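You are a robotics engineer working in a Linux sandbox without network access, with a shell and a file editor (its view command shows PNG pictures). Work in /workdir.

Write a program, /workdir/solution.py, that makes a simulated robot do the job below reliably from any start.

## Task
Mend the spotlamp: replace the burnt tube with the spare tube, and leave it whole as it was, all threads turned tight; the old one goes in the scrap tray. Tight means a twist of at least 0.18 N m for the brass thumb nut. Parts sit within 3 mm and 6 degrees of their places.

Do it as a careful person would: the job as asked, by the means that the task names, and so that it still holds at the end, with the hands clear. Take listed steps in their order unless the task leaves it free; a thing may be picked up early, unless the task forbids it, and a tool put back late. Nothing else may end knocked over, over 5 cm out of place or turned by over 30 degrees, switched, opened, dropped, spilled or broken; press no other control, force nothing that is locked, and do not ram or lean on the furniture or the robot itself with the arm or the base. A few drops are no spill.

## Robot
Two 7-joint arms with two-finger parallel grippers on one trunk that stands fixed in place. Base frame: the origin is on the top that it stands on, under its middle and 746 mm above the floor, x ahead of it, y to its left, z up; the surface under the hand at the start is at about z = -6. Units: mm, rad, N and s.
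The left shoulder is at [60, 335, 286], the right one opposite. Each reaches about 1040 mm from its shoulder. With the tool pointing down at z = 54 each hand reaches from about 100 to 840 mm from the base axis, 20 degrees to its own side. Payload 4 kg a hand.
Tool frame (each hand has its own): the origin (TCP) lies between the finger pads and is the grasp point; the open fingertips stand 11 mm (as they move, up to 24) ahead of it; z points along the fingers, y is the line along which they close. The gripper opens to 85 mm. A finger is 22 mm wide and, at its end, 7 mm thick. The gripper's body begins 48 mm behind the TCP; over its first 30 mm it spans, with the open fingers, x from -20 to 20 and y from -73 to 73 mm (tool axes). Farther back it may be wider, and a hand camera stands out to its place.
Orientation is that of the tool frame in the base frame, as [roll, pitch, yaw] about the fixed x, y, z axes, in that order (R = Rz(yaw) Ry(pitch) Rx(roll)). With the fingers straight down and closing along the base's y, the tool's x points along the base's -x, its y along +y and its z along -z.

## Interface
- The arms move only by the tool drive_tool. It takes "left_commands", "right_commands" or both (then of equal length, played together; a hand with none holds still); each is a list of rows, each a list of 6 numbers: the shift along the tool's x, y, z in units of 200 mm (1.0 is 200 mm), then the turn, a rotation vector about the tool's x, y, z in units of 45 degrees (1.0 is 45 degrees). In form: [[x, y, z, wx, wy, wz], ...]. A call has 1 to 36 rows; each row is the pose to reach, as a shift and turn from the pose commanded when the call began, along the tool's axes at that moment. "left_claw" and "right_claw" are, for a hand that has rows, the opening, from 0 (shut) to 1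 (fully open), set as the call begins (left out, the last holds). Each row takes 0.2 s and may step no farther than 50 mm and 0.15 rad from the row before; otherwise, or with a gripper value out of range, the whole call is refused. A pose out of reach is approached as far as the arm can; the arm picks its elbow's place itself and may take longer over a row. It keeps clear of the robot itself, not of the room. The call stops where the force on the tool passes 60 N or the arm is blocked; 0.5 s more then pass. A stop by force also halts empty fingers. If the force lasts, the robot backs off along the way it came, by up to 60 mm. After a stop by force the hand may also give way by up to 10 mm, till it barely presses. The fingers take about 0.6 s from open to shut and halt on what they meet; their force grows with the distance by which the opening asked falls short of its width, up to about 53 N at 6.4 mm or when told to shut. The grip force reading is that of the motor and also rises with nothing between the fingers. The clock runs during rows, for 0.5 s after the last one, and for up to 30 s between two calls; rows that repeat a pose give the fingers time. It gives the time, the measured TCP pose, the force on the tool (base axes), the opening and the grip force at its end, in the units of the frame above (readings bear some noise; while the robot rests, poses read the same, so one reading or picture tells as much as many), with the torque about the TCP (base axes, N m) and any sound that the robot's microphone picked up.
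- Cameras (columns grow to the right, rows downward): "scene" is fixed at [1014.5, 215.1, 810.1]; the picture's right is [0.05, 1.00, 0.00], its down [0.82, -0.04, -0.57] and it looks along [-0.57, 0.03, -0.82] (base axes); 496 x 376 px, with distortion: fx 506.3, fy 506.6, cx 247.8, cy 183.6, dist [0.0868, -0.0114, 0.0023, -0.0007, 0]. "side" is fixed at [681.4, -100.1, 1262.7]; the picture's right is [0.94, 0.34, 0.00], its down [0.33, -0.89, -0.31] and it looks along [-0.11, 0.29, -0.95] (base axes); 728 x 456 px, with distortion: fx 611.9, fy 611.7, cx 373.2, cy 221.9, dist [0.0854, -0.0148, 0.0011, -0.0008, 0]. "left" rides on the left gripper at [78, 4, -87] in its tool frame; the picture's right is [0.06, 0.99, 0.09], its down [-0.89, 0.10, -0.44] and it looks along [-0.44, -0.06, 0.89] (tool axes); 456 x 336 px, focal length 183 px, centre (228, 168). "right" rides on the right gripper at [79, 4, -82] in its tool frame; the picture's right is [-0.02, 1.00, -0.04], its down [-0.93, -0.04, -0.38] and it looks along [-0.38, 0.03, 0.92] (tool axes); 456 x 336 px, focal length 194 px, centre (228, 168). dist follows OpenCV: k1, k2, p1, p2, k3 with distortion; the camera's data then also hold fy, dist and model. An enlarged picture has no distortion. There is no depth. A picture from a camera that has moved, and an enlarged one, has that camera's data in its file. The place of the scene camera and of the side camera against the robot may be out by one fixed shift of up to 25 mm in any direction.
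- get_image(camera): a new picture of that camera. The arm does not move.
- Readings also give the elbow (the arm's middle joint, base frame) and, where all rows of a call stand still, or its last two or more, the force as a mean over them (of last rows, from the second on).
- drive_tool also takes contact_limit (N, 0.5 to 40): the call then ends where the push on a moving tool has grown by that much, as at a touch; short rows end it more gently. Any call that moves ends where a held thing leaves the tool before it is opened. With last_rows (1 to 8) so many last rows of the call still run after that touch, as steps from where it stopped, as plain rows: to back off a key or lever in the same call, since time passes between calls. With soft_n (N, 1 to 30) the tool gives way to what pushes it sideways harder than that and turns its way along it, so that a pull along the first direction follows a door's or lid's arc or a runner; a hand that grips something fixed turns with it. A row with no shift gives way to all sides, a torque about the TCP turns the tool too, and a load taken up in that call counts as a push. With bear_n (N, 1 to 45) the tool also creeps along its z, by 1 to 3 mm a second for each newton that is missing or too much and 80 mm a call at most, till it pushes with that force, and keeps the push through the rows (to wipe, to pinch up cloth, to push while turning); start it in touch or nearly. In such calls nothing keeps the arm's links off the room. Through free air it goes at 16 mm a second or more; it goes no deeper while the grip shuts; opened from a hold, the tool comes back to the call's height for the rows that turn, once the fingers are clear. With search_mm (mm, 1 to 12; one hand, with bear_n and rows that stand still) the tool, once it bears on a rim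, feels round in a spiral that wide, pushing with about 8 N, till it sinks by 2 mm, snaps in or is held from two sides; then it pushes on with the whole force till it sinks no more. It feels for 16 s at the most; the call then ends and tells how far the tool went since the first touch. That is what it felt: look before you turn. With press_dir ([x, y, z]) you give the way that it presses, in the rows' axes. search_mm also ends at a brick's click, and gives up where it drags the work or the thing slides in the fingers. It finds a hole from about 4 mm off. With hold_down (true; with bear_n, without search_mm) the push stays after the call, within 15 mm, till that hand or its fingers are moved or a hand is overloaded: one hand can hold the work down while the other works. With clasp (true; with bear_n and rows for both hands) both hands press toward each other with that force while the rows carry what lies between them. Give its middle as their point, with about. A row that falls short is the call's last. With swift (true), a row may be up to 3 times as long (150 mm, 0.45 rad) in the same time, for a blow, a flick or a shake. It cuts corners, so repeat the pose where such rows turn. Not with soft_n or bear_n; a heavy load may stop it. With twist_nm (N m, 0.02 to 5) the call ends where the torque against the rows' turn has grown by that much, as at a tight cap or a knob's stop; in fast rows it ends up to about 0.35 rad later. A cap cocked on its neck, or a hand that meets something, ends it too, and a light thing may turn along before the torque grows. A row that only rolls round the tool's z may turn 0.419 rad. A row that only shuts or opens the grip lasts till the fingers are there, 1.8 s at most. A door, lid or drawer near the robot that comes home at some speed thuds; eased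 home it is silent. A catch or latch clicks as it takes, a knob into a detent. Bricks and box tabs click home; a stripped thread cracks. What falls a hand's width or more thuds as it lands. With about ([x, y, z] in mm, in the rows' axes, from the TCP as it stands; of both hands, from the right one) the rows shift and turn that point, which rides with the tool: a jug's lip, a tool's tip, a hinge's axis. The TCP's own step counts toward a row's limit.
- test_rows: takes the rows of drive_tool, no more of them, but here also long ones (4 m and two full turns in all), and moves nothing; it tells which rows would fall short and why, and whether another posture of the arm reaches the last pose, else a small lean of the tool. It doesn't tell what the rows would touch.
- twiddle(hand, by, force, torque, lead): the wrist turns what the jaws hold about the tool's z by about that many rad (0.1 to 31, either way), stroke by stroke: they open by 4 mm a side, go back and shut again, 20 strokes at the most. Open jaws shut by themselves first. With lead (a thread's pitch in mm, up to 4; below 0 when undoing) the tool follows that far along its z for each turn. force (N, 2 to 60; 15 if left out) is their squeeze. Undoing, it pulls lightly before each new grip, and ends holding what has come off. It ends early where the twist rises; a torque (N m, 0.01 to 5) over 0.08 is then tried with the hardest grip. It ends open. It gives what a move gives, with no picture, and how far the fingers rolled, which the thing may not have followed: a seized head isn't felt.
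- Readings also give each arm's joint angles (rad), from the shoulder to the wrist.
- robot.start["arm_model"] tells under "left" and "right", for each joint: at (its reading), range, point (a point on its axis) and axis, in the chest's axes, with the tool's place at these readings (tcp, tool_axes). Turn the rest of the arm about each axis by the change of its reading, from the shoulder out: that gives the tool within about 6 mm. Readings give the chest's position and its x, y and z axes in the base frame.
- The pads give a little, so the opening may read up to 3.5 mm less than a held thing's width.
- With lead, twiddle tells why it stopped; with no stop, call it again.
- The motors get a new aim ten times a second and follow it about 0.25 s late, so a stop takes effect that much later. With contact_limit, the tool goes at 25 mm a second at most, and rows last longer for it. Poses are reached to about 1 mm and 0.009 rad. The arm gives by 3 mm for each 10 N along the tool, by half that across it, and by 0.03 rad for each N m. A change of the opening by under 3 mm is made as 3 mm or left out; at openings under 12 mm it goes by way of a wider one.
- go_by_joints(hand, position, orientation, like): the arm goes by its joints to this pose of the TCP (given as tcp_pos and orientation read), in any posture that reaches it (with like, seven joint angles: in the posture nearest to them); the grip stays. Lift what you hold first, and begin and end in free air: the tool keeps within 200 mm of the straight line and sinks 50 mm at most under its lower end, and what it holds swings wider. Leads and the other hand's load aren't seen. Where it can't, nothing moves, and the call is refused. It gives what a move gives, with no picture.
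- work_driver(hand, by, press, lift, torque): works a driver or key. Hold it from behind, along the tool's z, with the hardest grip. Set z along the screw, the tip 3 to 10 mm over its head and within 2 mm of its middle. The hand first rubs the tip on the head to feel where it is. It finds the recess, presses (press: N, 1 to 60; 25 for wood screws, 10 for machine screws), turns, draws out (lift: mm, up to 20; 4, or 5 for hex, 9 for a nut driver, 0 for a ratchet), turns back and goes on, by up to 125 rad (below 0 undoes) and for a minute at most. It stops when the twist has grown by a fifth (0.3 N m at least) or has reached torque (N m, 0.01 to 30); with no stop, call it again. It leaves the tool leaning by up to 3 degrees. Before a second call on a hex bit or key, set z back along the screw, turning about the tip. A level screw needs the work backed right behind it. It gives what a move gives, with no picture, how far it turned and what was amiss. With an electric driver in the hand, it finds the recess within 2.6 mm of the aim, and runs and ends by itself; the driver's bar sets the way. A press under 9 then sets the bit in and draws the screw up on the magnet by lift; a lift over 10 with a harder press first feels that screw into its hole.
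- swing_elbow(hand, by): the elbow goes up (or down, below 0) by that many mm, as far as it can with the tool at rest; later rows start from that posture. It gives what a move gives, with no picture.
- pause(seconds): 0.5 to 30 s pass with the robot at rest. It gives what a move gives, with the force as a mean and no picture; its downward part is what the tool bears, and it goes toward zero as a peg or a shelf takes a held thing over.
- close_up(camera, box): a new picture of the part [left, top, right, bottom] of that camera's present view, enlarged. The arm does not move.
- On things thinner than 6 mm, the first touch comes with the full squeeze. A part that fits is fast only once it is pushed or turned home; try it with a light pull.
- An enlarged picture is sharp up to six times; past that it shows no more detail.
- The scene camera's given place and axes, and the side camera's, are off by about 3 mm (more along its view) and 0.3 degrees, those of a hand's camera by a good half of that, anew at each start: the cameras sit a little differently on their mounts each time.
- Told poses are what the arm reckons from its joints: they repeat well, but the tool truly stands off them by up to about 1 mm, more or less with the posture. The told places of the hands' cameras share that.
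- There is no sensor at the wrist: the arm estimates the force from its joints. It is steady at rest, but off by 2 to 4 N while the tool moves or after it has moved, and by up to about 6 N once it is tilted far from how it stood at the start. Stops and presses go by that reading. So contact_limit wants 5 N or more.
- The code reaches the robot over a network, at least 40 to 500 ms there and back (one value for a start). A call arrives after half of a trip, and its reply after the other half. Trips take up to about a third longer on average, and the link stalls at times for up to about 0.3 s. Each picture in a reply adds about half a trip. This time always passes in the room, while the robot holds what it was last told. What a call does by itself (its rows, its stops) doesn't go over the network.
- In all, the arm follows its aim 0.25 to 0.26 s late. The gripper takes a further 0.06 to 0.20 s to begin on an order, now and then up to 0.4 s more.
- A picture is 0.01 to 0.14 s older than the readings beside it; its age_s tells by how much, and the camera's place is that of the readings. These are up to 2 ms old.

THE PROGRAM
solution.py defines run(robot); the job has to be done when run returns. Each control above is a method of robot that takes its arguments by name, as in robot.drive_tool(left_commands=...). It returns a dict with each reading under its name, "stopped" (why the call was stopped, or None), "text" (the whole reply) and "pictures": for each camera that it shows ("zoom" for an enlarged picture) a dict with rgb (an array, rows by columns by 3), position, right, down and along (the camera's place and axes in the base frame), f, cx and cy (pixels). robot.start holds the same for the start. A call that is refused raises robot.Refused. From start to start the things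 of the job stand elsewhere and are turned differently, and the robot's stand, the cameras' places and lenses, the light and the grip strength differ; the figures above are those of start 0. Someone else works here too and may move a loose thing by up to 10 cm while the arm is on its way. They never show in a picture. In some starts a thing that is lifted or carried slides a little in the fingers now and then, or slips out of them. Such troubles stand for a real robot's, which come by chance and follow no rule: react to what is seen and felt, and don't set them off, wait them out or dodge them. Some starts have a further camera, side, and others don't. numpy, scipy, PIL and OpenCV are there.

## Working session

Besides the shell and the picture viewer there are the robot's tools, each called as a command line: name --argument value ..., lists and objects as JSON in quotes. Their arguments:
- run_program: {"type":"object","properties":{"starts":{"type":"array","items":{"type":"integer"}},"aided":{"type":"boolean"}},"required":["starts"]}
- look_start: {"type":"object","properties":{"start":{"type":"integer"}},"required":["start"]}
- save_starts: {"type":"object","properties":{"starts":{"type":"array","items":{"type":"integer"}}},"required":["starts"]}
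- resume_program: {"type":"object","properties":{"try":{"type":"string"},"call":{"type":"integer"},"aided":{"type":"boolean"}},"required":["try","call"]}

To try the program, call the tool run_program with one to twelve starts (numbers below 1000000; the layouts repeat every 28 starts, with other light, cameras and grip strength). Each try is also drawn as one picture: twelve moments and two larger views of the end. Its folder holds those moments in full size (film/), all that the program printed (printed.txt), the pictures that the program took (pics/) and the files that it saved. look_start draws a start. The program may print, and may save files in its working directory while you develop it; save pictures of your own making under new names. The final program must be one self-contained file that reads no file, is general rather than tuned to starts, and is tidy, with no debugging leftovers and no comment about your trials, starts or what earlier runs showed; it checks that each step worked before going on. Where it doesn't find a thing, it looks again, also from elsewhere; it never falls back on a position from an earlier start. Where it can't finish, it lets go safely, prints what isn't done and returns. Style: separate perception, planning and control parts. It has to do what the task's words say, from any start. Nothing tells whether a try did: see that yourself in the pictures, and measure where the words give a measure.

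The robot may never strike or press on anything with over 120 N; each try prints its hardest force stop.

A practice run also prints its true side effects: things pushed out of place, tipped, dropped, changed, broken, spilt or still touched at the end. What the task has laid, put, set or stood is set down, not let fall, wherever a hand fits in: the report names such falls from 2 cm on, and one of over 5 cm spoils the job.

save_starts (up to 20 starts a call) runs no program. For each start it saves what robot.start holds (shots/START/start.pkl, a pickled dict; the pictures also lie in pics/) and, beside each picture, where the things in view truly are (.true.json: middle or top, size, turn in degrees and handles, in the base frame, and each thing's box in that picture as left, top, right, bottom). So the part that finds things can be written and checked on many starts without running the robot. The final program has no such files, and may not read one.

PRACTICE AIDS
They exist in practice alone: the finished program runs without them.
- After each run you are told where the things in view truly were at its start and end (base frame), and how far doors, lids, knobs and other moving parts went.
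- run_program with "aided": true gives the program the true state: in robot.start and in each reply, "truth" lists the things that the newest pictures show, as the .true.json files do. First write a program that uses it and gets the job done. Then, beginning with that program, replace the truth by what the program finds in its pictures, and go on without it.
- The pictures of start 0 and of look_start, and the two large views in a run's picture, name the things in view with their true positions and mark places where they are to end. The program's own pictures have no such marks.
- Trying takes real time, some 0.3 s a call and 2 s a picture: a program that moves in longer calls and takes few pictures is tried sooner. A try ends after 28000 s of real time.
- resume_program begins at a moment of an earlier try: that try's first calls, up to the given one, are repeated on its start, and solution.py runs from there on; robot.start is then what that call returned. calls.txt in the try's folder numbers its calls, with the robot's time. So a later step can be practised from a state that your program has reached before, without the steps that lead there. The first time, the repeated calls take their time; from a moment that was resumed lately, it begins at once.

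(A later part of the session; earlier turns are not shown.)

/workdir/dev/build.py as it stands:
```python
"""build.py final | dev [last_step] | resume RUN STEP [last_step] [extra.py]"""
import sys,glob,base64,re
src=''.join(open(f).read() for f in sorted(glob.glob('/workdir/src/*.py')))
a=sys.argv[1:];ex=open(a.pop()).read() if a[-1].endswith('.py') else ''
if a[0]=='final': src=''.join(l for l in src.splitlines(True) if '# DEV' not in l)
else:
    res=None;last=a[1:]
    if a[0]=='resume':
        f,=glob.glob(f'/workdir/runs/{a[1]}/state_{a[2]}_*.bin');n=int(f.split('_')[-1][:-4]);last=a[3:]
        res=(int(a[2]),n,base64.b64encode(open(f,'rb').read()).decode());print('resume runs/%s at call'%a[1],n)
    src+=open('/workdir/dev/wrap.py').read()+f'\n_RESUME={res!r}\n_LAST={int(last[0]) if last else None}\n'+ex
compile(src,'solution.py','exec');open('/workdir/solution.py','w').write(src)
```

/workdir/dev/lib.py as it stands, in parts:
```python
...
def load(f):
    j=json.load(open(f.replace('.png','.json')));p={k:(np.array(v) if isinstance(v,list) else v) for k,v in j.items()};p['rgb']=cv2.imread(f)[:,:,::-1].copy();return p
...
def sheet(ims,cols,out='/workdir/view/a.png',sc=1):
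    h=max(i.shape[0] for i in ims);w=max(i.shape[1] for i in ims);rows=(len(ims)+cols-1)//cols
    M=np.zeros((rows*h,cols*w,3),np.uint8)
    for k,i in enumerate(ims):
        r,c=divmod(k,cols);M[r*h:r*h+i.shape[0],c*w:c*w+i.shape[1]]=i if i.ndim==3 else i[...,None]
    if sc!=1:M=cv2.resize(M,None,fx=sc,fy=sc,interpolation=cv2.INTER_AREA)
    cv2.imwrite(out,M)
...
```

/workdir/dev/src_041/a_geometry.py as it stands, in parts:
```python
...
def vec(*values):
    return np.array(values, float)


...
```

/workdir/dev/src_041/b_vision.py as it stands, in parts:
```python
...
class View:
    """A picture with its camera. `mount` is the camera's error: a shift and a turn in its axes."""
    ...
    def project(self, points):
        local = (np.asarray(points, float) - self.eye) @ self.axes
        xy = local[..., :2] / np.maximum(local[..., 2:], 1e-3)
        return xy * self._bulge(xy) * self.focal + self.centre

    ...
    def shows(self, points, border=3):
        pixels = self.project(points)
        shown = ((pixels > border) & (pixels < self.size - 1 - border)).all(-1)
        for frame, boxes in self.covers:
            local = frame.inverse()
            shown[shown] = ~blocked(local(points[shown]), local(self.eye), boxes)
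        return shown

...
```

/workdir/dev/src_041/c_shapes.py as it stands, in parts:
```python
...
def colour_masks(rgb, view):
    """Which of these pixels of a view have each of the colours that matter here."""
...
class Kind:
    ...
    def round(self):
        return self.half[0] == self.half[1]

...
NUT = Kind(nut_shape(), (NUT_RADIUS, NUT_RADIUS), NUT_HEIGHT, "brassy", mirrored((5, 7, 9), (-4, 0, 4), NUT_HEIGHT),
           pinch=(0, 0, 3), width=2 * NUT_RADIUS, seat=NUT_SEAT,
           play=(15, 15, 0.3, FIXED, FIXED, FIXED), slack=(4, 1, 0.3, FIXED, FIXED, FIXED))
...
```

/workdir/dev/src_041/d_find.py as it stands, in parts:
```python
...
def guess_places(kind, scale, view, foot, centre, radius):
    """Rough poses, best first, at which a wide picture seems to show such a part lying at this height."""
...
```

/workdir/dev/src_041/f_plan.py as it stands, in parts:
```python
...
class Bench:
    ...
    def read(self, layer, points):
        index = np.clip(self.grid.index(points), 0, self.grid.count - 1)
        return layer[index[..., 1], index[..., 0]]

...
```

run_program --starts '[112,113,114,115,116,117,118,119,120,121,122,123]'

```text
start 112: the program ran to its end; ended at 1334 s after 409 calls; force stops 0; side effects: none; picture: runs/041_start112/film.png
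truly, at the start (base frame, mm): lamp housing middle [456.0, 319.0, 35.0], turned 13.0 degrees; tube middle [463.0, 288.0, 34.0], turned 13.0 degrees; spare tube middle [665.0, 380.0, 2.0], turned -56.0 degrees; tube middle [449.0, 350.0, 34.0], turned 13.0 degrees; tube retainer middle [456.0, 319.0, 48.0], turned 13.0 degrees; filter screen middle [456.0, 319.0, 65.0], turned 13.0 degrees; safety grille middle [456.0, 319.0, 74.0], turned 13.0 degrees; brass thumb nut middle [372.0, 300.0, 73.0], turned -147.0 degrees; brass thumb nut middle [541.0, 338.0, 73.0], turned -134.0 degrees; burnt tube middle [456.0, 319.0, 34.0], turned 13.0 degrees; scrap top [579.0, 201.0, -2.0], turned 145.0 degrees; spotlamp leaflet middle [348.0, 508.0, 118.0], turned 41.0 degrees; scrap tray middle [579.0, 201.0, 8.0], turned 145.0 degrees
truly, at the end (base frame, mm): lamp housing middle [455.0, 320.0, 35.0], turned 11.0 degrees; tube middle [462.0, 289.0, 34.0], turned 11.0 degrees; spare tube middle [456.0, 320.0, 34.0], turned 11.0 degrees; tube middle [449.0, 351.0, 34.0], turned 11.0 degrees; tube retainer middle [455.0, 321.0, 48.0], turned 12.0 degrees; filter screen middle [454.0, 320.0, 65.0], turned 11.0 degrees; safety grille middle [455.0, 320.0, 73.0], turned 11.0 degrees; brass thumb nut middle [370.0, 303.0, 72.0], turned -168.0 degrees; brass thumb nut middle [540.0, 337.0, 72.0], turned -12.0 degrees; burnt tube middle [581.0, 202.0, 5.0], turned 55.0 degrees; scrap top [580.0, 201.0, -2.0], turned 145.0 degrees; spotlamp leaflet middle [348.0, 508.0, 118.0], turned 41.0 degrees; scrap tray middle [580.0, 201.0, 8.0], turned 145.0 degrees
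The spotlamp is mended.

start 113: the program ran to its end; ended at 1495 s after 453 calls; force stops 0; side effects: none; picture: runs/041_start113/film.png
truly, at the start (base frame, mm): lamp housing middle [473.0, 382.0, 35.0], turned 44.0 degrees; tube middle [495.0, 359.0, 34.0], turned 44.0 degrees; spare tube middle [729.0, 273.0, 2.0], turned 29.0 degrees; tube middle [451.0, 404.0, 34.0], turned 44.0 degrees; tube retainer middle [473.0, 382.0, 48.0], turned 44.0 degrees; filter screen middle [473.0, 382.0, 65.0], turned 44.0 degrees; safety grille middle [473.0, 382.0, 73.0], turned 44.0 degrees; brass thumb nut middle [411.0, 321.0, 71.0], turned 44.0 degrees; brass thumb nut middle [536.0, 442.0, 71.0], turned 44.0 degrees; burnt tube middle [473.0, 382.0, 34.0], turned 44.0 degrees; scrap top [655.0, 559.0, -2.0], turned -87.0 degrees; spotlamp leaflet middle [362.0, 527.0, 122.0], turned 50.0 degrees; scrap tray middle [655.0, 559.0, 8.0], turned -87.0 degrees; ointment mill leaflet middle [143.0, 632.0, 122.0], turned -129.0 degrees; tube rest middle [746.0, 388.0, 4.0], turned 65.0 degrees
truly, at the end (base frame, mm): lamp housing middle [471.0, 383.0, 35.0], turned 44.0 degrees; tube middle [494.0, 360.0, 34.0], turned 44.0 degrees; spare tube middle [471.0, 383.0, 34.0], turned 45.0 degrees; tube middle [449.0, 405.0, 34.0], turned 44.0 degrees; tube retainer middle [471.0, 382.0, 48.0], turned 45.0 degrees; filter screen middle [471.0, 382.0, 65.0], turned 45.0 degrees; safety grille middle [471.0, 382.0, 73.0], turned 44.0 degrees; brass thumb nut middle [409.0, 322.0, 71.0], turned -94.0 degrees; brass thumb nut middle [532.0, 443.0, 71.0], turned 129.0 degrees; burnt tube middle [655.0, 558.0, 5.0], turned 3.0 degrees; scrap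 top [655.0, 559.0, -2.0], turned -87.0 degrees; spotlamp leaflet middle [362.0, 527.0, 122.0], turned 50.0 degrees
The spotlamp is mended.

start 114: the program ran to its end; ended at 1654 s after 415 calls; force stops 0; side effects: none; picture: runs/041_start114/film.png
truly, at the start (base frame, mm): lamp housing middle [490.0, 303.0, 32.0], turned 114.0 degrees; tube middle [519.0, 316.0, 31.0], turned 114.0 degrees; spare tube middle [748.0, 321.0, -1.0], turned 16.0 degrees; tube middle [461.0, 291.0, 31.0], turned 114.0 degrees; tube retainer middle [490.0, 303.0, 45.0], turned 114.0 degrees; filter screen middle [490.0, 303.0, 62.0], turned 114.0 degrees; safety grille middle [490.0, 303.0, 71.0], turned 114.0 degrees; brass thumb nut middle [525.0, 224.0, 70.0], turned 107.0 degrees; brass thumb nut middle [454.0, 383.0, 69.0], turned 114.0 degrees; burnt tube middle [490.0, 303.0, 31.0], turned 114.0 degrees; scrap top [628.0, 483.0, -5.0], turned 60.0 degrees; spotlamp leaflet middle [345.0, 535.0, 117.0], turned 38.0 degrees; ointment mill leaflet middle [105.0, 626.0, 117.0], turned -137.0 degrees; scrap tray middle [628.0, 483.0, 5.0], turned 60.0 degrees
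truly, at the end (base frame, mm): lamp housing middle [489.0, 303.0, 32.0], turned 114.0 degrees; tube middle [518.0, 315.0, 31.0], turned 114.0 degrees; spare tube middle [489.0, 303.0, 31.0], turned -66.0 degrees; tube middle [460.0, 290.0, 31.0], turned 114.0 degrees; tube retainer middle [489.0, 303.0, 45.0], turned 114.0 degrees; filter screen middle [489.0, 303.0, 62.0], turned 113.0 degrees; safety grille middle [489.0, 302.0, 70.0], turned 113.0 degrees; brass thumb nut middle [524.0, 223.0, 69.0], turned -15.0 degrees; brass thumb nut middle [454.0, 382.0, 69.0], turned -16.0 degrees; burnt tube middle [628.0, 483.0, 2.0], turned 150.0 degrees; scrap top [629.0, 483.0, -5.0], turned 60.0 degrees; spotlamp leaflet middle [345.0, 535.0, 117.0], turned 38.0 degrees; scrap tray middle [629.0, 483.0, 5.0], turned 60.0 degrees
The spotlamp is mended.

start 115: the program ran to its end; ended at 1822 s after 457 calls; force stops 0; side effects: none; picture: runs/041_start115/film.png
truly, at the start (base frame, mm): lamp housing middle [542.0, 249.0, 39.0], turned 39.0 degrees; tube middle [561.0, 224.0, 38.0], turned 39.0 degrees; spare tube middle [807.0, 370.0, 19.0], turned 72.0 degrees; tube middle [522.0, 274.0, 38.0], turned 39.0 degrees; tube retainer middle [542.0, 249.0, 53.0], turned 39.0 degrees; filter screen middle [542.0, 249.0, 70.0], turned 39.0 degrees; safety grille middle [542.0, 249.0, 78.0], turned 39.0 degrees; brass thumb nut middle [474.0, 195.0, 76.0], turned 39.0 degrees; brass thumb nut middle [609.0, 303.0, 76.0], turned -154.0 degrees; burnt tube middle [542.0, 249.0, 38.0], turned 39.0 degrees; scrap top [678.0, 439.0, 3.0], turned 53.0 degrees; spotlamp leaflet middle [414.0, 532.0, 137.0], turned 42.0 degrees; ointment mill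 leaflet middle [139.0, 630.0, 137.0], turned -137.0 degrees; scrap tray middle [678.0, 439.0, 13.0], turned 53.0 degrees
truly, at the end (base frame, mm): lamp housing middle [540.0, 248.0, 39.0], turned 38.0 degrees; tube middle [560.0, 224.0, 38.0], turned 38.0 degrees; spare tube middle [541.0, 249.0, 38.0], turned -142.0 degrees; tube middle [521.0, 274.0, 38.0], turned 38.0 degrees; tube retainer middle [541.0, 249.0, 53.0], turned 38.0 degrees; filter screen middle [541.0, 248.0, 70.0], turned 38.0 degrees; safety grille middle [541.0, 249.0, 78.0], turned 38.0 degrees; brass thumb nut middle [472.0, 195.0, 76.0], turned -141.0 degrees; brass thumb nut middle [608.0, 301.0, 76.0], turned -175.0 degrees; burnt tube middle [678.0, 438.0, 10.0], turned -37.0 degrees; scrap top [679.0, 438.0, 3.0], turned 53.0 degrees; spotlamp leaflet middle [414.0, 532.0, 137.0], turned 42.0 degrees; scrap tray middle [679.0, 438.0, 13.0], turned 53.0 degrees
The spotlamp is mended.

start 116: the program ran to its end; ended at 1042 s after 552 calls; force stops 0; side effects: none; picture: runs/041_start116/film.png
truly, at the start (base frame, mm): lamp housing middle [594.0, 207.0, 36.0], turned 20.0 degrees; tube middle [605.0, 177.0, 35.0], turned 20.0 degrees; spare tube middle [548.0, 390.0, 3.0], turned 28.0 degrees; tube middle [583.0, 237.0, 35.0], turned 20.0 degrees; tube retainer middle [594.0, 207.0, 49.0], turned 20.0 degrees; filter screen middle [594.0, 207.0, 66.0], turned 20.0 degrees; safety grille middle [594.0, 207.0, 74.0], turned 20.0 degrees; brass thumb nut middle [513.0, 177.0, 72.0], turned 20.0 degrees; brass thumb nut middle [675.0, 236.0, 72.0], turned 20.0 degrees; burnt tube middle [594.0, 207.0, 35.0], turned 20.0 degrees; scrap top [715.0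, 446.0, -1.0], turned 48.0 degrees; spotlamp leaflet middle [390.0, 488.0, 119.0], turned 37.0 degrees; scrap tray middle [715.0, 446.0, 9.0], turned 48.0 degrees; ointment mill leaflet middle [165.0, 613.0, 119.0], turned -137.0 degrees
truly, at the end (base frame, mm): lamp housing middle [594.0, 207.0, 36.0], turned 20.0 degrees; tube middle [605.0, 177.0, 35.0], turned 20.0 degrees; spare tube middle [595.0, 207.0, 35.0], turned 20.0 degrees; tube middle [583.0, 237.0, 35.0], turned 20.0 degrees; tube retainer middle [593.0, 207.0, 49.0], turned 20.0 degrees; filter screen middle [593.0, 207.0, 66.0], turned 20.0 degrees; safety grille middle [594.0, 207.0, 74.0], turned 20.0 degrees; brass thumb nut middle [406.0, 187.0, 3.0], turned 91.0 degrees; brass thumb nut middle [389.0, 70.0, 3.0], turned 107.0 degrees; burnt tube middle [715.0, 446.0, 6.0], turned -41.0 degrees; scrap top [715.0, 446.0, -1.0], turned 48.0 degrees; scrap tray middle [715.0, 446.0, 9.0], turned 48.0 degrees; spotlamp leaflet middle [390.0, 488.0, 119.0], turned 37.0 degrees; tube rest middle [806.0, 314.0, 5.0], turned 37.0 degrees
Setback: the far thumb nut is no longer where it was.
Setback: the far thumb nut is not to be found.
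Setback: the far thumb nut is not to be found.
Setback: the far thumb nut is not to be found.
Setback: the far thumb nut is not to be found.
Not done: screw the far thumb nut tight; screw the near thumb nut tight; leave the lamp where it stood.

start 117: the program ran to its end; ended at 1434 s after 441 calls; force stops 0; side effects: none; picture: runs/041_start117/film.png
truly, at the start (base frame, mm): lamp housing middle [540.0, 129.0, 34.0], turned 62.0 degrees; tube middle [569.0, 114.0, 33.0], turned 62.0 degrees; spare tube middle [807.0, 181.0, 13.0], turned -156.0 degrees; tube middle [511.0, 145.0, 33.0], turned 62.0 degrees; tube retainer middle [540.0, 129.0, 48.0], turned 62.0 degrees; filter screen middle [540.0, 129.0, 66.0], turned 62.0 degrees; safety grille middle [540.0, 129.0, 74.0], turned 62.0 degrees; brass thumb nut middle [497.0, 50.0, 72.0], turned 62.0 degrees; brass thumb nut middle [582.0, 209.0, 74.0], turned 163.0 degrees; burnt tube middle [540.0, 129.0, 33.0], turned 62.0 degrees; scrap top [782.0, 331.0, -4.0], turned 160.0 degrees; spotlamp leaflet middle [530.0, 435.0, 130.0], turned 33.0 degrees; ointment mill leaflet middle [302.0, 576.0, 130.0], turned -141.0 degrees
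truly, at the end (base frame, mm): lamp housing middle [540.0, 131.0, 34.0], turned 60.0 degrees; tube middle [568.0, 114.0, 33.0], turned 59.0 degrees; spare tube middle [540.0, 132.0, 33.0], turned -121.0 degrees; tube middle [511.0, 147.0, 33.0], turned 59.0 degrees; tube retainer middle [539.0, 132.0, 48.0], turned 60.0 degrees; filter screen middle [540.0, 132.0, 66.0], turned 60.0 degrees; safety grille middle [540.0, 131.0, 74.0], turned 60.0 degrees; brass thumb nut middle [494.0, 53.0, 72.0], turned -129.0 degrees; brass thumb nut middle [586.0, 208.0, 72.0], turned -32.0 degrees; burnt tube middle [782.0, 332.0, 4.0], turned 70.0 degrees; scrap top [782.0, 331.0, -4.0], turned 160.0 degrees; spotlamp leaflet middle [530.0, 435.0, 130.0], turned 33.0 degrees
The spotlamp is mended.

start 118: the program ran to its end; ended at 1831 s after 526 calls; force stops 0; side effects: none; picture: runs/041_start118/film.png
truly, at the start (base frame, mm): lamp housing middle [608.0, -8.0, 38.0], turned 50.0 degrees; tube middle [632.0, -29.0, 37.0], turned 50.0 degrees; spare tube middle [709.0, 248.0, 4.0], turned 49.0 degrees; tube middle [583.0, 13.0, 37.0], turned 50.0 degrees; tube retainer middle [608.0, -8.0, 52.0], turned 50.0 degrees; filter screen middle [608.0, -8.0, 69.0], turned 50.0 degrees; safety grille middle [608.0, -8.0, 77.0], turned 50.0 degrees; brass thumb nut middle [551.0, -75.0, 75.0], turned 50.0 degrees; brass thumb nut middle [665.0, 59.0, 77.0], turned 38.0 degrees; burnt tube middle [608.0, -8.0, 37.0], turned 50.0 degrees; scrap top [878.0, 231.0, 0.0], turned 36.0 degrees; spotlamp leaflet middle [551.0, 323.0, 124.0], turned 33.0 degrees; ointment mill leaflet middle [385.0, 502.0, 124.0], turned -149.0 degrees
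truly, at the end (base frame, mm): lamp housing middle [608.0, -7.0, 38.0], turned 50.0 degrees; tube middle [632.0, -29.0, 37.0], turned 50.0 degrees; spare tube middle [607.0, -8.0, 37.0], turned 50.0 degrees; tube middle [583.0, 13.0, 37.0], turned 50.0 degrees; tube retainer middle [607.0, -8.0, 52.0], turned 50.0 degrees; filter screen middle [608.0, -8.0, 69.0], turned 50.0 degrees; safety grille middle [608.0, -7.0, 77.0], turned 50.0 degrees; brass thumb nut middle [551.0, -75.0, 75.0], turned 45.0 degrees; brass thumb nut middle [665.0, 60.0, 75.0], turned -20.0 degrees; burnt tube middle [905.0, 250.0, 8.0], turned -54.0 degrees; scrap top [879.0, 231.0, 0.0], turned 36.0 degrees; spotlamp leaflet middle [551.0, 323.0, 124.0], turned 33.0 degrees
Setback: the near thumb nut did not come tight on the grille.
The spotlamp is mended.

start 119: the program ran to its end; ended at 502 s after 196 calls; force stops 0; side effects: none; picture: runs/041_start119/film.png
truly, at the start (base frame, mm): 
truly, at the end (base frame, mm): lamp housing middle [529.0, 46.0, 35.0], turned 55.0 degrees; tube middle [556.0, 26.0, 34.0], turned 55.0 degrees; spare tube middle [736.0, 106.0, 0.0], turned 129.0 degrees; tube middle [502.0, 65.0, 34.0], turned 55.0 degrees; tube retainer middle [529.0, 47.0, 50.0], turned 55.0 degrees; filter screen middle [529.0, 47.0, 67.0], turned 55.0 degrees; safety grille middle [530.0, 47.0, 76.0], turned 55.0 degrees; brass thumb nut middle [476.0, -28.0, 76.0], turned -146.0 degrees; brass thumb nut middle [379.0, -88.0, 1.0], turned -10.0 degrees; burnt tube middle [529.0, 46.0, 34.0], turned 55.0 degrees; scrap top [650.0, 276.0, -3.0], turned -54.0 degrees
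Setback: the fingers met something on their way to the near thumb nut.
Setback: the fingers met something on their way to the near thumb nut.
Setback: the fingers met something on their way to the near thumb nut.
Setback: the fingers met something on their way to the near thumb nut.
Setback: the fingers met something on their way to the near thumb nut.
Not done: take off the near thumb nut; take off the safety grille; take off the filter screen; take off the tube retainer; put the burnt tube in the scrap tray; fit the spare tube; put back the tube retainer; put back the filter screen; put back the safety grille; screw the far thumb nut tight; screw the near thumb nut tight; leave the lamp where it stood.

start 120: the program ran to its end; ended at 1467 s after 426 calls; force stops 0; side effects: none; picture: runs/041_start120/film.png
truly, at the start (base frame, mm): lamp housing middle [574.0, -79.0, 39.0], turned 69.0 degrees; tube middle [605.0, -91.0, 38.0], turned 69.0 degrees; spare tube middle [737.0, -44.0, 4.0], turned 127.0 degrees; tube middle [542.0, -67.0, 38.0], turned 69.0 degrees; tube retainer middle [574.0, -79.0, 53.0], turned 69.0 degrees; filter screen middle [574.0, -79.0, 71.0], turned 69.0 degrees; safety grille middle [574.0, -79.0, 80.0], turned 69.0 degrees; brass thumb nut middle [541.0, -165.0, 78.0], turned 69.0 degrees; brass thumb nut middle [607.0, 7.0, 78.0], turned 69.0 degrees; burnt tube middle [574.0, -79.0, 38.0], turned 69.0 degrees; scrap top [826.0, 57.0, 0.0], turned 19.0 degrees; spotlamp leaflet middle [614.0, 235.0, 133.0], turned 16.0 degrees; ointment mill leaflet middle [419.0, 449.0, 133.0], turned -165.0 degrees
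truly, at the end (base frame, mm): lamp housing middle [574.0, -79.0, 39.0], turned 69.0 degrees; tube middle [606.0, -91.0, 38.0], turned 68.0 degrees; spare tube middle [574.0, -79.0, 38.0], turned -111.0 degrees; tube middle [543.0, -67.0, 38.0], turned 69.0 degrees; tube retainer middle [574.0, -79.0, 53.0], turned 68.0 degrees; filter screen middle [575.0, -78.0, 71.0], turned 69.0 degrees; safety grille middle [574.0, -78.0, 80.0], turned 69.0 degrees; brass thumb nut middle [541.0, -164.0, 78.0], turned 30.0 degrees; brass thumb nut middle [608.0, 7.0, 78.0], turned -19.0 degrees; burnt tube middle [856.0, 70.0, 8.0], turned 109.0 degrees; scrap top [826.0, 57.0, 0.0], turned 19.0 degrees; ointment mill leaflet middle [419.0, 449.0, 133.0], turned -165.0 degrees; gear guard middle [121.0, 596.0, 56.0], turned -165.0 degrees; gear guard middle [65.0, 581.0, 56.0], turned 15.0 degrees; clamp bar middle [224.0, 623.0, 6.0], turned -165.0 degrees; spotlamp leaflet middle [614.0, 235.0, 133.0], turned 16.0 degrees
The spotlamp is mended.

start 121: the program ran to its end; ended at 1791 s after 489 calls; force stops 0; side effects: none; picture: runs/041_start121/film.png
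truly, at the start (base frame, mm): lamp housing middle [447.0, -182.0, 35.0], turned -38.0 degrees; tube middle [427.0, -208.0, 34.0], turned -38.0 degrees; spare tube middle [677.0, -263.0, 2.0], turned 53.0 degrees; tube middle [466.0, -157.0, 34.0], turned -38.0 degrees; tube retainer middle [447.0, -182.0, 49.0], turned -38.0 degrees; filter screen middle [447.0, -182.0, 66.0], turned -38.0 degrees; safety grille middle [447.0, -182.0, 74.0], turned -38.0 degrees; brass thumb nut middle [378.0, -129.0, 72.0], turned -38.0 degrees; brass thumb nut middle [516.0, -236.0, 72.0], turned -38.0 degrees; burnt tube middle [447.0, -182.0, 34.0], turned -38.0 degrees; scrap top [770.0, -123.0, -2.0], turned -100.0 degrees; spotlamp leaflet middle [628.0, 134.0, 138.0], turned 5.0 degrees; ointment mill leaflet middle [484.0, 351.0, 138.0], turned -173.0 degrees
truly, at the end (base frame, mm): lamp housing middle [447.0, -182.0, 35.0], turned -38.0 degrees; tube middle [427.0, -208.0, 34.0], turned -38.0 degrees; spare tube middle [447.0, -183.0, 34.0], turned -38.0 degrees; tube middle [466.0, -158.0, 34.0], turned -38.0 degrees; tube retainer middle [447.0, -182.0, 49.0], turned -38.0 degrees; filter screen middle [446.0, -182.0, 66.0], turned -38.0 degrees; safety grille middle [446.0, -182.0, 74.0], turned -38.0 degrees; brass thumb nut middle [378.0, -129.0, 72.0], turned -168.0 degrees; brass thumb nut middle [516.0, -236.0, 72.0], turned -154.0 degrees; burnt tube middle [770.0, -122.0, 5.0], turned -10.0 degrees; scrap top [770.0, -123.0, -2.0], turned -100.0 degrees; gear guard middle [189.0, 517.0, 51.0], turned -175.0 degrees; gear guard middle [137.0, 487.0, 51.0], turned 10.0 degrees; ointment mill leaflet middle [484.0, 351.0, 138.0], turned -173.0 degrees
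Setback: the filter screen does not go onto the studs.
The spotlamp is mended.

start 122: the program ran to its end; ended at 1863 s after 510 calls; force stops 0; side effects: none; picture: runs/041_start122/film.png
truly, at the start (base frame, mm): lamp housing middle [629.0, -26.0, 40.0], turned -52.0 degrees; tube middle [604.0, -45.0, 39.0], turned -52.0 degrees; spare tube middle [681.0, -190.0, 7.0], turned 162.0 degrees; tube middle [654.0, -6.0, 39.0], turned -52.0 degrees; tube retainer middle [629.0, -26.0, 53.0], turned -52.0 degrees; filter screen middle [629.0, -26.0, 70.0], turned -52.0 degrees; safety grille middle [629.0, -26.0, 78.0], turned -52.0 degrees; brass thumb nut middle [576.0, 43.0, 77.0], turned -52.0 degrees; brass thumb nut middle [682.0, -94.0, 77.0], turned -52.0 degrees; burnt tube middle [629.0, -26.0, 39.0], turned -52.0 degrees; scrap top [833.0, 11.0, 3.0], turned 16.0 degrees; spotlamp leaflet middle [586.0, 215.0, 133.0], turned 11.0 degrees; ointment mill leaflet middle [434.0, 414.0, 133.0], turned -166.0 degrees
truly, at the end (base frame, mm): lamp housing middle [631.0, -27.0, 40.0], turned -53.0 degrees; tube middle [607.0, -47.0, 39.0], turned -53.0 degrees; spare tube middle [632.0, -27.0, 39.0], turned 127.0 degrees; tube middle [658.0, -8.0, 39.0], turned -53.0 degrees; tube retainer middle [631.0, -26.0, 53.0], turned -53.0 degrees; filter screen middle [631.0, -26.0, 70.0], turned -53.0 degrees; safety grille middle [630.0, -27.0, 78.0], turned -53.0 degrees; brass thumb nut middle [579.0, 42.0, 76.0], turned -135.0 degrees; brass thumb nut middle [684.0, -96.0, 76.0], turned -89.0 degrees; burnt tube middle [850.0, 16.0, 10.0], turned 105.0 degrees; scrap top [831.0, 11.0, 3.0], turned 16.0 degrees; spotlamp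 leaflet middle [586.0, 215.0, 133.0], turned 11.0 degrees; ointment mill leaflet middle [434.0, 414.0, 133.0], turned -166.0 degrees; gear guard middle [118.0, 564.0, 56.0], turned -170.0 degrees; clamp bar middle [248.0, 576.0, 9.0], turned -165.0 degrees; scrap tray middle [831.0, 11.0, 13.0], turned 16.0 degrees
Setback: the spare tube is no longer where it was.
The spotlamp is mended.

start 123: the program ran to its end; ended at 1978 s after 524 calls; force stops 0; side effects: none; picture: runs/041_start123/film.png
truly, at the start (base frame, mm): lamp housing middle [532.0, 179.0, 40.0], turned 91.0 degrees; tube middle [565.0, 180.0, 39.0], turned 91.0 degrees; spare tube middle [801.0, 283.0, 19.0], turned -155.0 degrees; tube middle [498.0, 178.0, 39.0], turned 91.0 degrees; tube retainer middle [532.0, 179.0, 55.0], turned 91.0 degrees; filter screen middle [532.0, 179.0, 72.0], turned 91.0 degrees; safety grille middle [532.0, 179.0, 81.0], turned 91.0 degrees; brass thumb nut middle [534.0, 86.0, 79.0], turned 91.0 degrees; brass thumb nut middle [529.0, 271.0, 79.0], turned 91.0 degrees; burnt tube middle [532.0, 179.0, 39.0], turned 91.0 degrees; scrap top [707.0, 387.0, 1.0], turned 95.0 degrees; spotlamp leaflet middle [458.0, 519.0, 125.0], turned 37.0 degrees; ointment mill leaflet middle [207.0, 599.0, 125.0], turned -138.0 degrees; scrap tray middle [707.0, 387.0, 12.0], turned 95.0 degrees
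truly, at the end (base frame, mm): lamp housing middle [531.0, 179.0, 40.0], turned 92.0 degrees; tube middle [566.0, 180.0, 39.0], turned 92.0 degrees; spare tube middle [532.0, 178.0, 39.0], turned 92.0 degrees; tube middle [498.0, 178.0, 39.0], turned 92.0 degrees; tube retainer middle [532.0, 178.0, 55.0], turned 92.0 degrees; filter screen middle [532.0, 178.0, 72.0], turned 92.0 degrees; safety grille middle [532.0, 178.0, 81.0], turned 92.0 degrees; brass thumb nut middle [534.0, 86.0, 79.0], turned -101.0 degrees; brass thumb nut middle [529.0, 271.0, 79.0], turned 10.0 degrees; burnt tube middle [707.0, 388.0, 9.0], turned -175.0 degrees; scrap top [707.0, 387.0, 1.0], turned 95.0 degrees; spotlamp leaflet middle [458.0, 519.0, 125.0], turned 37.0 degrees; scrap tray middle [707.0, 387.0, 12.0], turned 95.0 degrees
Setback: the safety grille lies 3 mm off its seat.
The spotlamp is mended.
```

View /workdir/runs/041_start116/film.png

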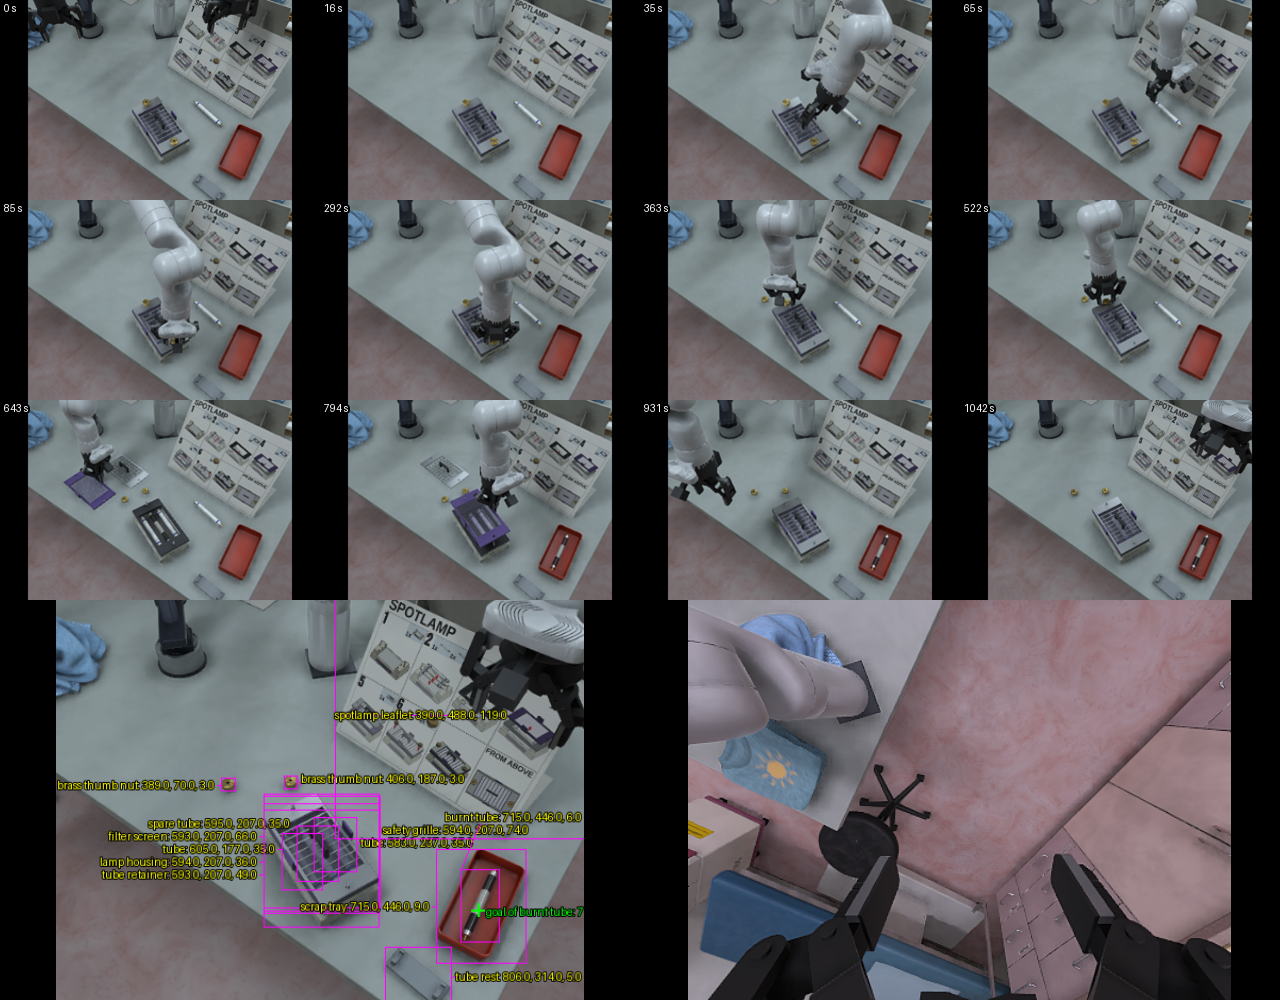

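View /workdir/runs/041_start119/film.png

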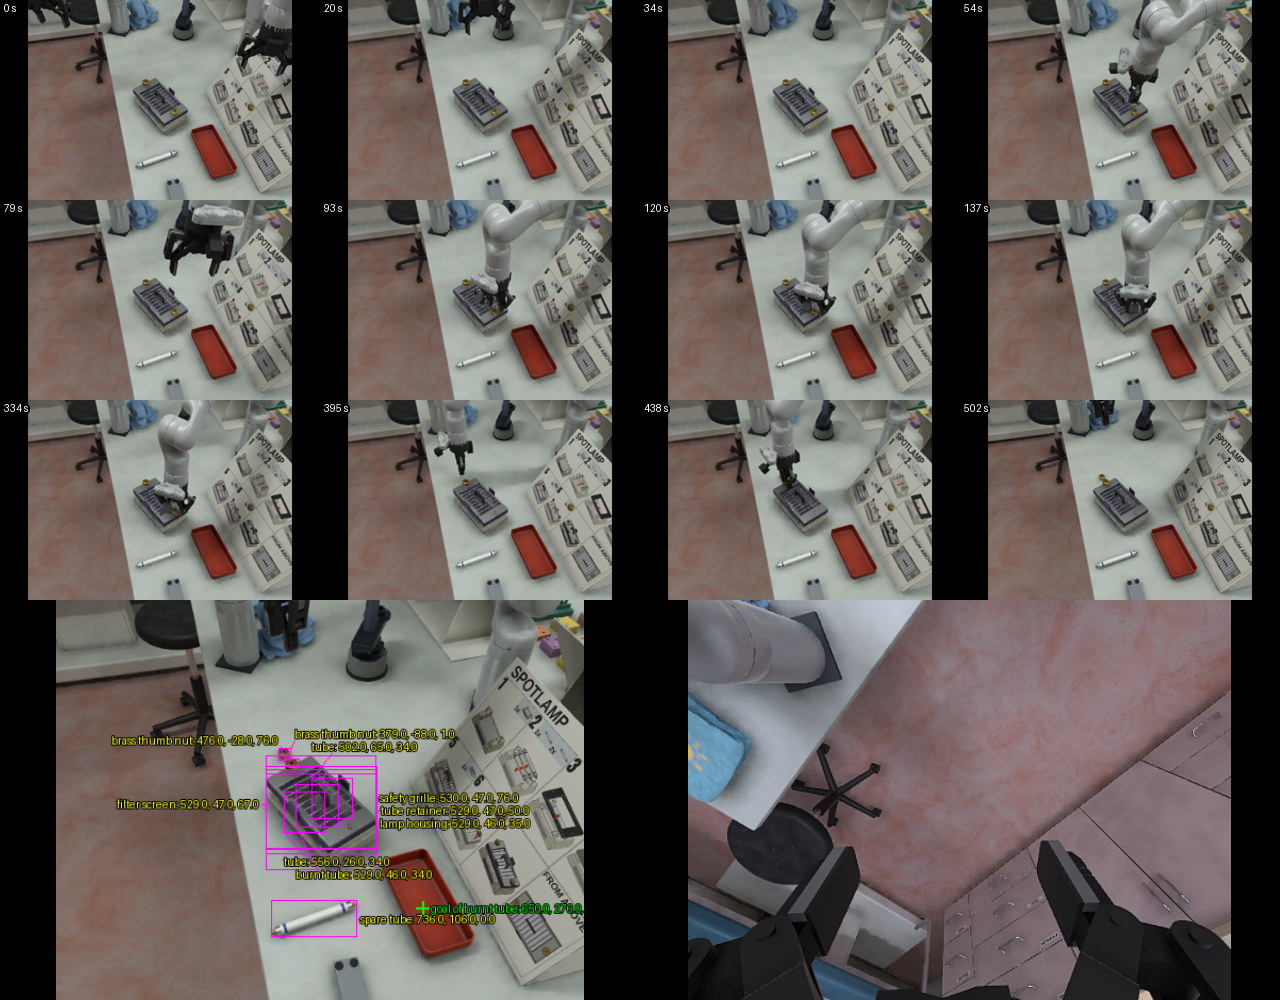

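```bash
cd /workdir; ls runs/041_start116/pics/*.png | sed 's/.*\///;s/_.*//' | tr '\n' ' '; echo; ls runs/041_start119/pics/*.png | sed 's/.*\///;s/.png//' | tr '\n' ' '; echo; awk '{printf "%s:%s%s ", $1,int($2),substr($4,1,1)}' runs/041_start119/calls.txt | cut -c400-
```

```text
000 000 000 000 006 007 010 013 015 017 020 022 024 027 029 030 034 035 037 038 041 042 044 045 048 049 050 051 053 055 056 057 060 061 063 064 065 066 069 071 072 075 078 094 095 098 105 106 108 110 118 119 122 125 130 141 142 145 151 152 154 155 162 163 169 170 172 173 178 179 186 187 189 190 192 193 198 199 206 207 209 210 215 217 218 224 225 227 229 230 233 234 240 241 243 244 245 246 253 254 256 257 259 260 261 262 264 265 273 274 281 282 284 285 287 288 289 290 293 294 300 301 307 308 310 311 313 314 315 316 319 320 325 326 334 335 337 338 339 340 342 344 348 349 350 351 353 355 356 357 358 360 361 362 363 365 366 367 368 370 371 372 373 375 376 377 378 380 381 382 383 386 387 388 389 391 392 393 394 396 397 398 399 401 402 403 404 408 409 410 411 413 415 416 417 418 420 421 422 423 425 426 427 428 430 431 432 433 435 436 437 438 440 441 442 443 446 447 448 449 451 452 453 454 456 457 458 459 461 462 463 464 468 469 470 471 473 475 476 477 478 480 481 482 483 485 486 487 488 490 491 492 493 495 496 497 498 500 501 502 503 505 506 507 508 511 512 513 514 516 517 518 519 521 522 523 524 528 529 530 531 533 535 536 537 538 540 541 542 543 545 546 547 548 550 551 552 553 555 556 557 558 560 561 562 563 565 566 567 568 570 571 572 573 575 576 577 578 581 582 583 584 
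000_left 000_right 000_scene 000_side 008_zoom 009_left 012_left 014_left 016_left 019_left 021_left 023_left 026_left 028_left 031_left 032_zoom 035_zoom 037_zoom 039_zoom 040_zoom 043_zoom 044_zoom 046_zoom 047_zoom 050_zoom 051_zoom 052_zoom 053_zoom 056_zoom 057_zoom 059_zoom 060_zoom 061_zoom 062_zoom 065_zoom 066_zoom 067_zoom 068_zoom 070_zoom 073_zoom 074_zoom 076_zoom 079_zoom 088_left 089_left 093_left 098_left 103_left 113_left 118_left 122_left 124_left 126_left 128_left 130_left 132_left 134_left 136_left 139_left 141_left 143_left 145_left 147_left 149_left 151_left 153_zoom 154_zoom 157_zoom 164_zoom 165_zoom 167_zoom 170_zoom 176_zoom 177_zoom 179_zoom 182_zoom 189_zoom 190_zoom 192_zoom 194_zoom 201_zoom 202_zoom 204_zoom 208_zoom 215_zoom 216_zoom 218_zoom 220_zoom 
3c 60:86d 61:87c 62:87c 63:90d 64:90c 65:92d 66:93c 67:95d 68:96d 69:97d 70:98d 71:100d 72:112t 73:112g 74:113g 75:115d 76:120t 77:120g 78:122d 79:123d 80:128t 81:128g 82:130d 83:131d 84:136t 85:136g 86:138d 87:205t 88:207d 89:270t 90:272d 91:333t 92:333g 93:335d 94:336d 95:337d 96:349t 97:350g 98:354d 99:356d 100:356g 101:358d 102:358g 103:360d 104:360g 105:362d 106:362g 107:364d 108:364g 109:366d 110:366g 111:368d 112:369g 113:370d 114:371g 115:373d 116:373g 117:375d 118:375g 119:377d 120:377g 121:379d 122:379g 123:381d 124:381g 125:383d 126:383g 127:385d 128:385g 129:387d 130:387c 131:388c 132:394d 133:394c 134:396d 135:399d 136:401d 137:403d 138:404d 139:409d 140:409c 141:410c 142:414d 143:414c 144:416d 145:416c 146:419d 147:420d 148:422d 149:423d 150:427d 151:427c 152:428c 153:432d 154:432c 155:434d 156:435d 157:435c 158:438d 159:439d 160:441d 161:443d 162:446d 163:446c 164:447c 165:451d 166:451c 167:453d 168:453c 169:456d 170:458d 171:459d 172:461d 173:465d 174:465c 175:466c 176:470d 177:470c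 178:472d 179:473d 180:474d 181:474c 182:477d 183:479d 184:480d 185:482d 186:486d 187:486c 188:487c 189:491d 190:491c 191:493d 192:493c 193:496d 194:497d 195:499d 196:501d 
```

```bash
cd /workdir && cat >> dev/lib2.py <<'E'
def png(run,n): return load(glob.glob(f'/workdir/runs/{run}/pics/%03d_*.png'%n)[0])
def wide(run,n,**k):
    P=[png(run,n+j) for j in range(4)]
    return View(dict(P[0],rgb=np.vstack([np.hstack([P[0]['rgb'],P[1]['rgb']]),np.hstack([P[2]['rgb'],P[3]['rgb']])])),**k)
E
python3 - <<'E'
exec(open('/workdir/dev/lib2.py').read())
r='041_start116'
ims=[]
for n in (348,355,360,365,370,375,380,386,391,396,401):
    v=wide(r,n);p=vec(389,70,10)
    if not v.shows(p[None])[0]: continue
    x,y=v.project(p)
    m=colour_masks(v.rgb,v)['gold'].astype(np.uint8)*255
    c=cv2.getRectSubPix(v.rgb[:,:,::-1].copy(),(60,60),(round(x)-.5,round(y)-.5))
    hsv=cv2.cvtColor(c[22:38,22:38].astype(np.float32),cv2.COLOR_BGR2HSV).reshape(-1,3)
    print(n,v.white,np.percentile(hsv,(10,50,90),axis=0).T.ravel(),[g.p.round() for g in guess_places(NUT,1.,v,-4.5,p,300)])
    ims+=[cv2.resize(c,(180,180)),cv2.resize(cv2.getRectSubPix(m,(60,60),(round(x)-.5,round(y)-.5)),(180,180))]
sheet(ims,8)
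sheet([png('041_start119',n)['rgb'][:,:,::-1] for n in (79,167,170,182,194,220)],3,'/workdir/view/b.png')
for n in (79,170,182,194,208,220):
    v=View(png('041_start119',n));print(n,v.eye,v.axes[:,2])
E
```

```text
348 [136.89 150.9  164.81] [203.48 207.5  212.73   0.16   0.18   0.19 127.   131.   134.5 ] []
355 [129.86 144.89 151.97] [ 47.14  50.46  54.76   0.37   0.43   0.59  39.5  120.   151.5 ] [array([405., 185.,  -5.])]
360 [124.74 134.25 140.47] [ 49.73  53.04  58.91   0.26   0.38   0.44  85.5  137.   186.5 ] []
365 [124.44 126.24 132.05] [ 48.    53.05 157.5    0.15   0.41   0.49  67.5   88.   142.  ] [array([385.,  66.,  -5.])]
370 [128.59 133.3  139.37] [ 48.57  53.77 194.12   0.08   0.35   0.48  69.    82.   136.  ] [array([388.,  66.,  -4.]), array([405., 184.,  -5.])]
375 [123.88 131.07 136.49] [ 48.51  52.15 176.67   0.11   0.38   0.47  74.5  119.5  148.5 ] []
380 [126.16 141.19 148.39] [ 50.    53.11  64.52   0.21   0.37   0.44 103.   159.   202.5 ] []
386 [120.55 129.52 135.98] [ 48.75  51.84  55.84   0.3    0.39   0.48  80.5  127.   158.5 ] [array([404., 186.,  -5.])]
391 [130.06 130.83 136.72] [ 44.1   49.23  52.97   0.37   0.44   0.75  26.5   90.   126.  ] [array([386.,  69.,  -5.])]
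396 [127.58 135.72 142.1 ] [165.   204.   228.     0.09   0.17   0.31  14.    25.    34.  ] []
79 [648.   89.3 202. ] [-0.46  0.21 -0.86]
170 [530.1 -78.9 202.1] [-0.37  0.34 -0.87]
182 [529.9 -78.6 202.3] [-0.37  0.34 -0.87]
194 [529.7 -78.3 201.4] [-0.37  0.34 -0.86]
208 [530.1 -77.2 202.5] [-0.37  0.34 -0.87]
220 [530.2 -77.6 203. ] [-0.37  0.34 -0.87]
```

View /workdir/view/a.png

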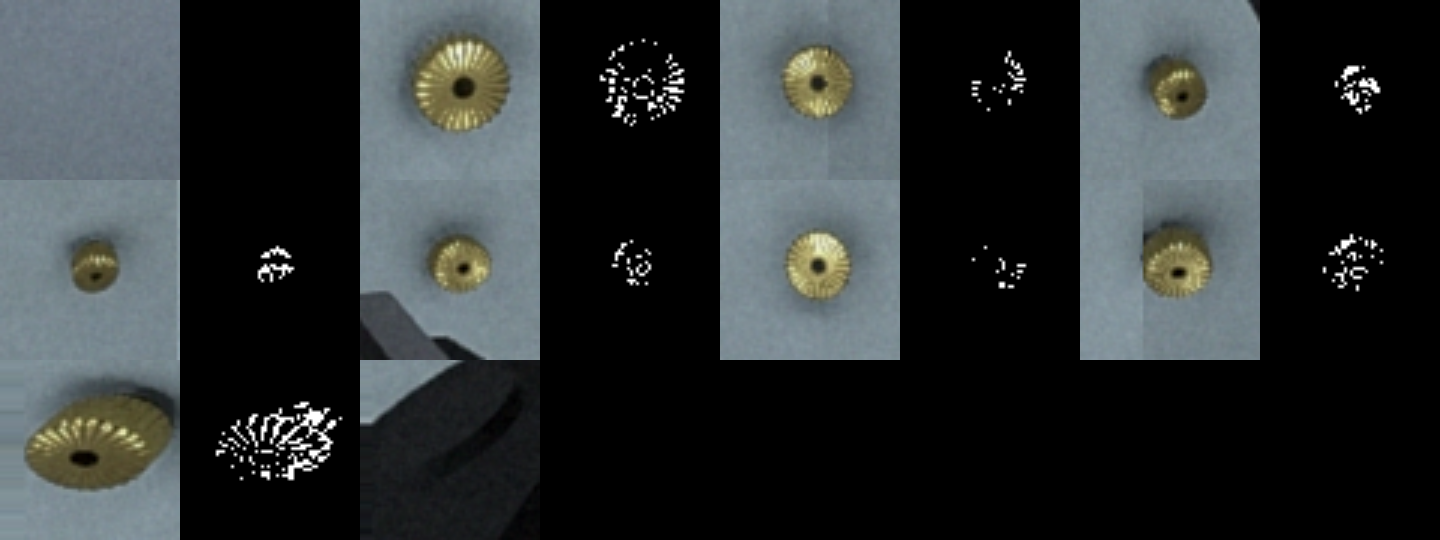

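View /workdir/view/b.png

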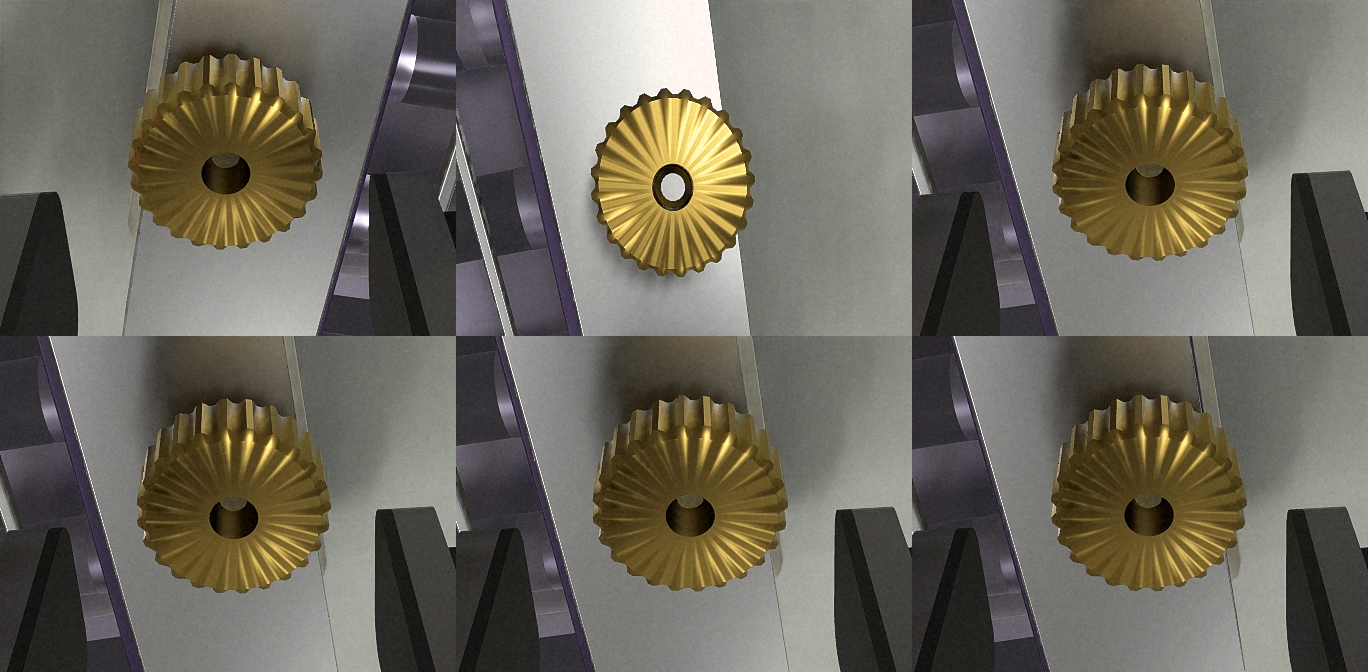

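```bash
cd /workdir && python3 dev/build.py dev 3
```

```text
(no output)
```

run_program --starts '[119]' --aided true

```text
start 119: the program ran to its end; ended at 624 s after 155 calls; force stops 0; side effects: none; picture: runs/042_start119/film.png
truly, at the start (base frame, mm): 
truly, at the end (base frame, mm): lamp housing middle [529.0, 46.0, 35.0], turned 54.0 degrees; tube middle [557.0, 26.0, 34.0], turned 54.0 degrees; spare tube middle [736.0, 106.0, 0.0], turned 129.0 degrees; tube middle [502.0, 65.0, 34.0], turned 54.0 degrees; tube retainer middle [529.0, 46.0, 50.0], turned 54.0 degrees; filter screen middle [530.0, 46.0, 67.0], turned 54.0 degrees; safety grille middle [528.0, 45.0, 76.0], turned 54.0 degrees; brass thumb nut middle [448.0, -126.0, 1.0], turned 157.0 degrees; brass thumb nut middle [388.0, -89.0, 1.0], turned -25.0 degrees; burnt tube middle [529.0, 46.0, 34.0], turned 54.0 degrees; scrap top [650.0, 276.0, -3.0], turned -54.0 degrees
The spotlamp is mended.
```

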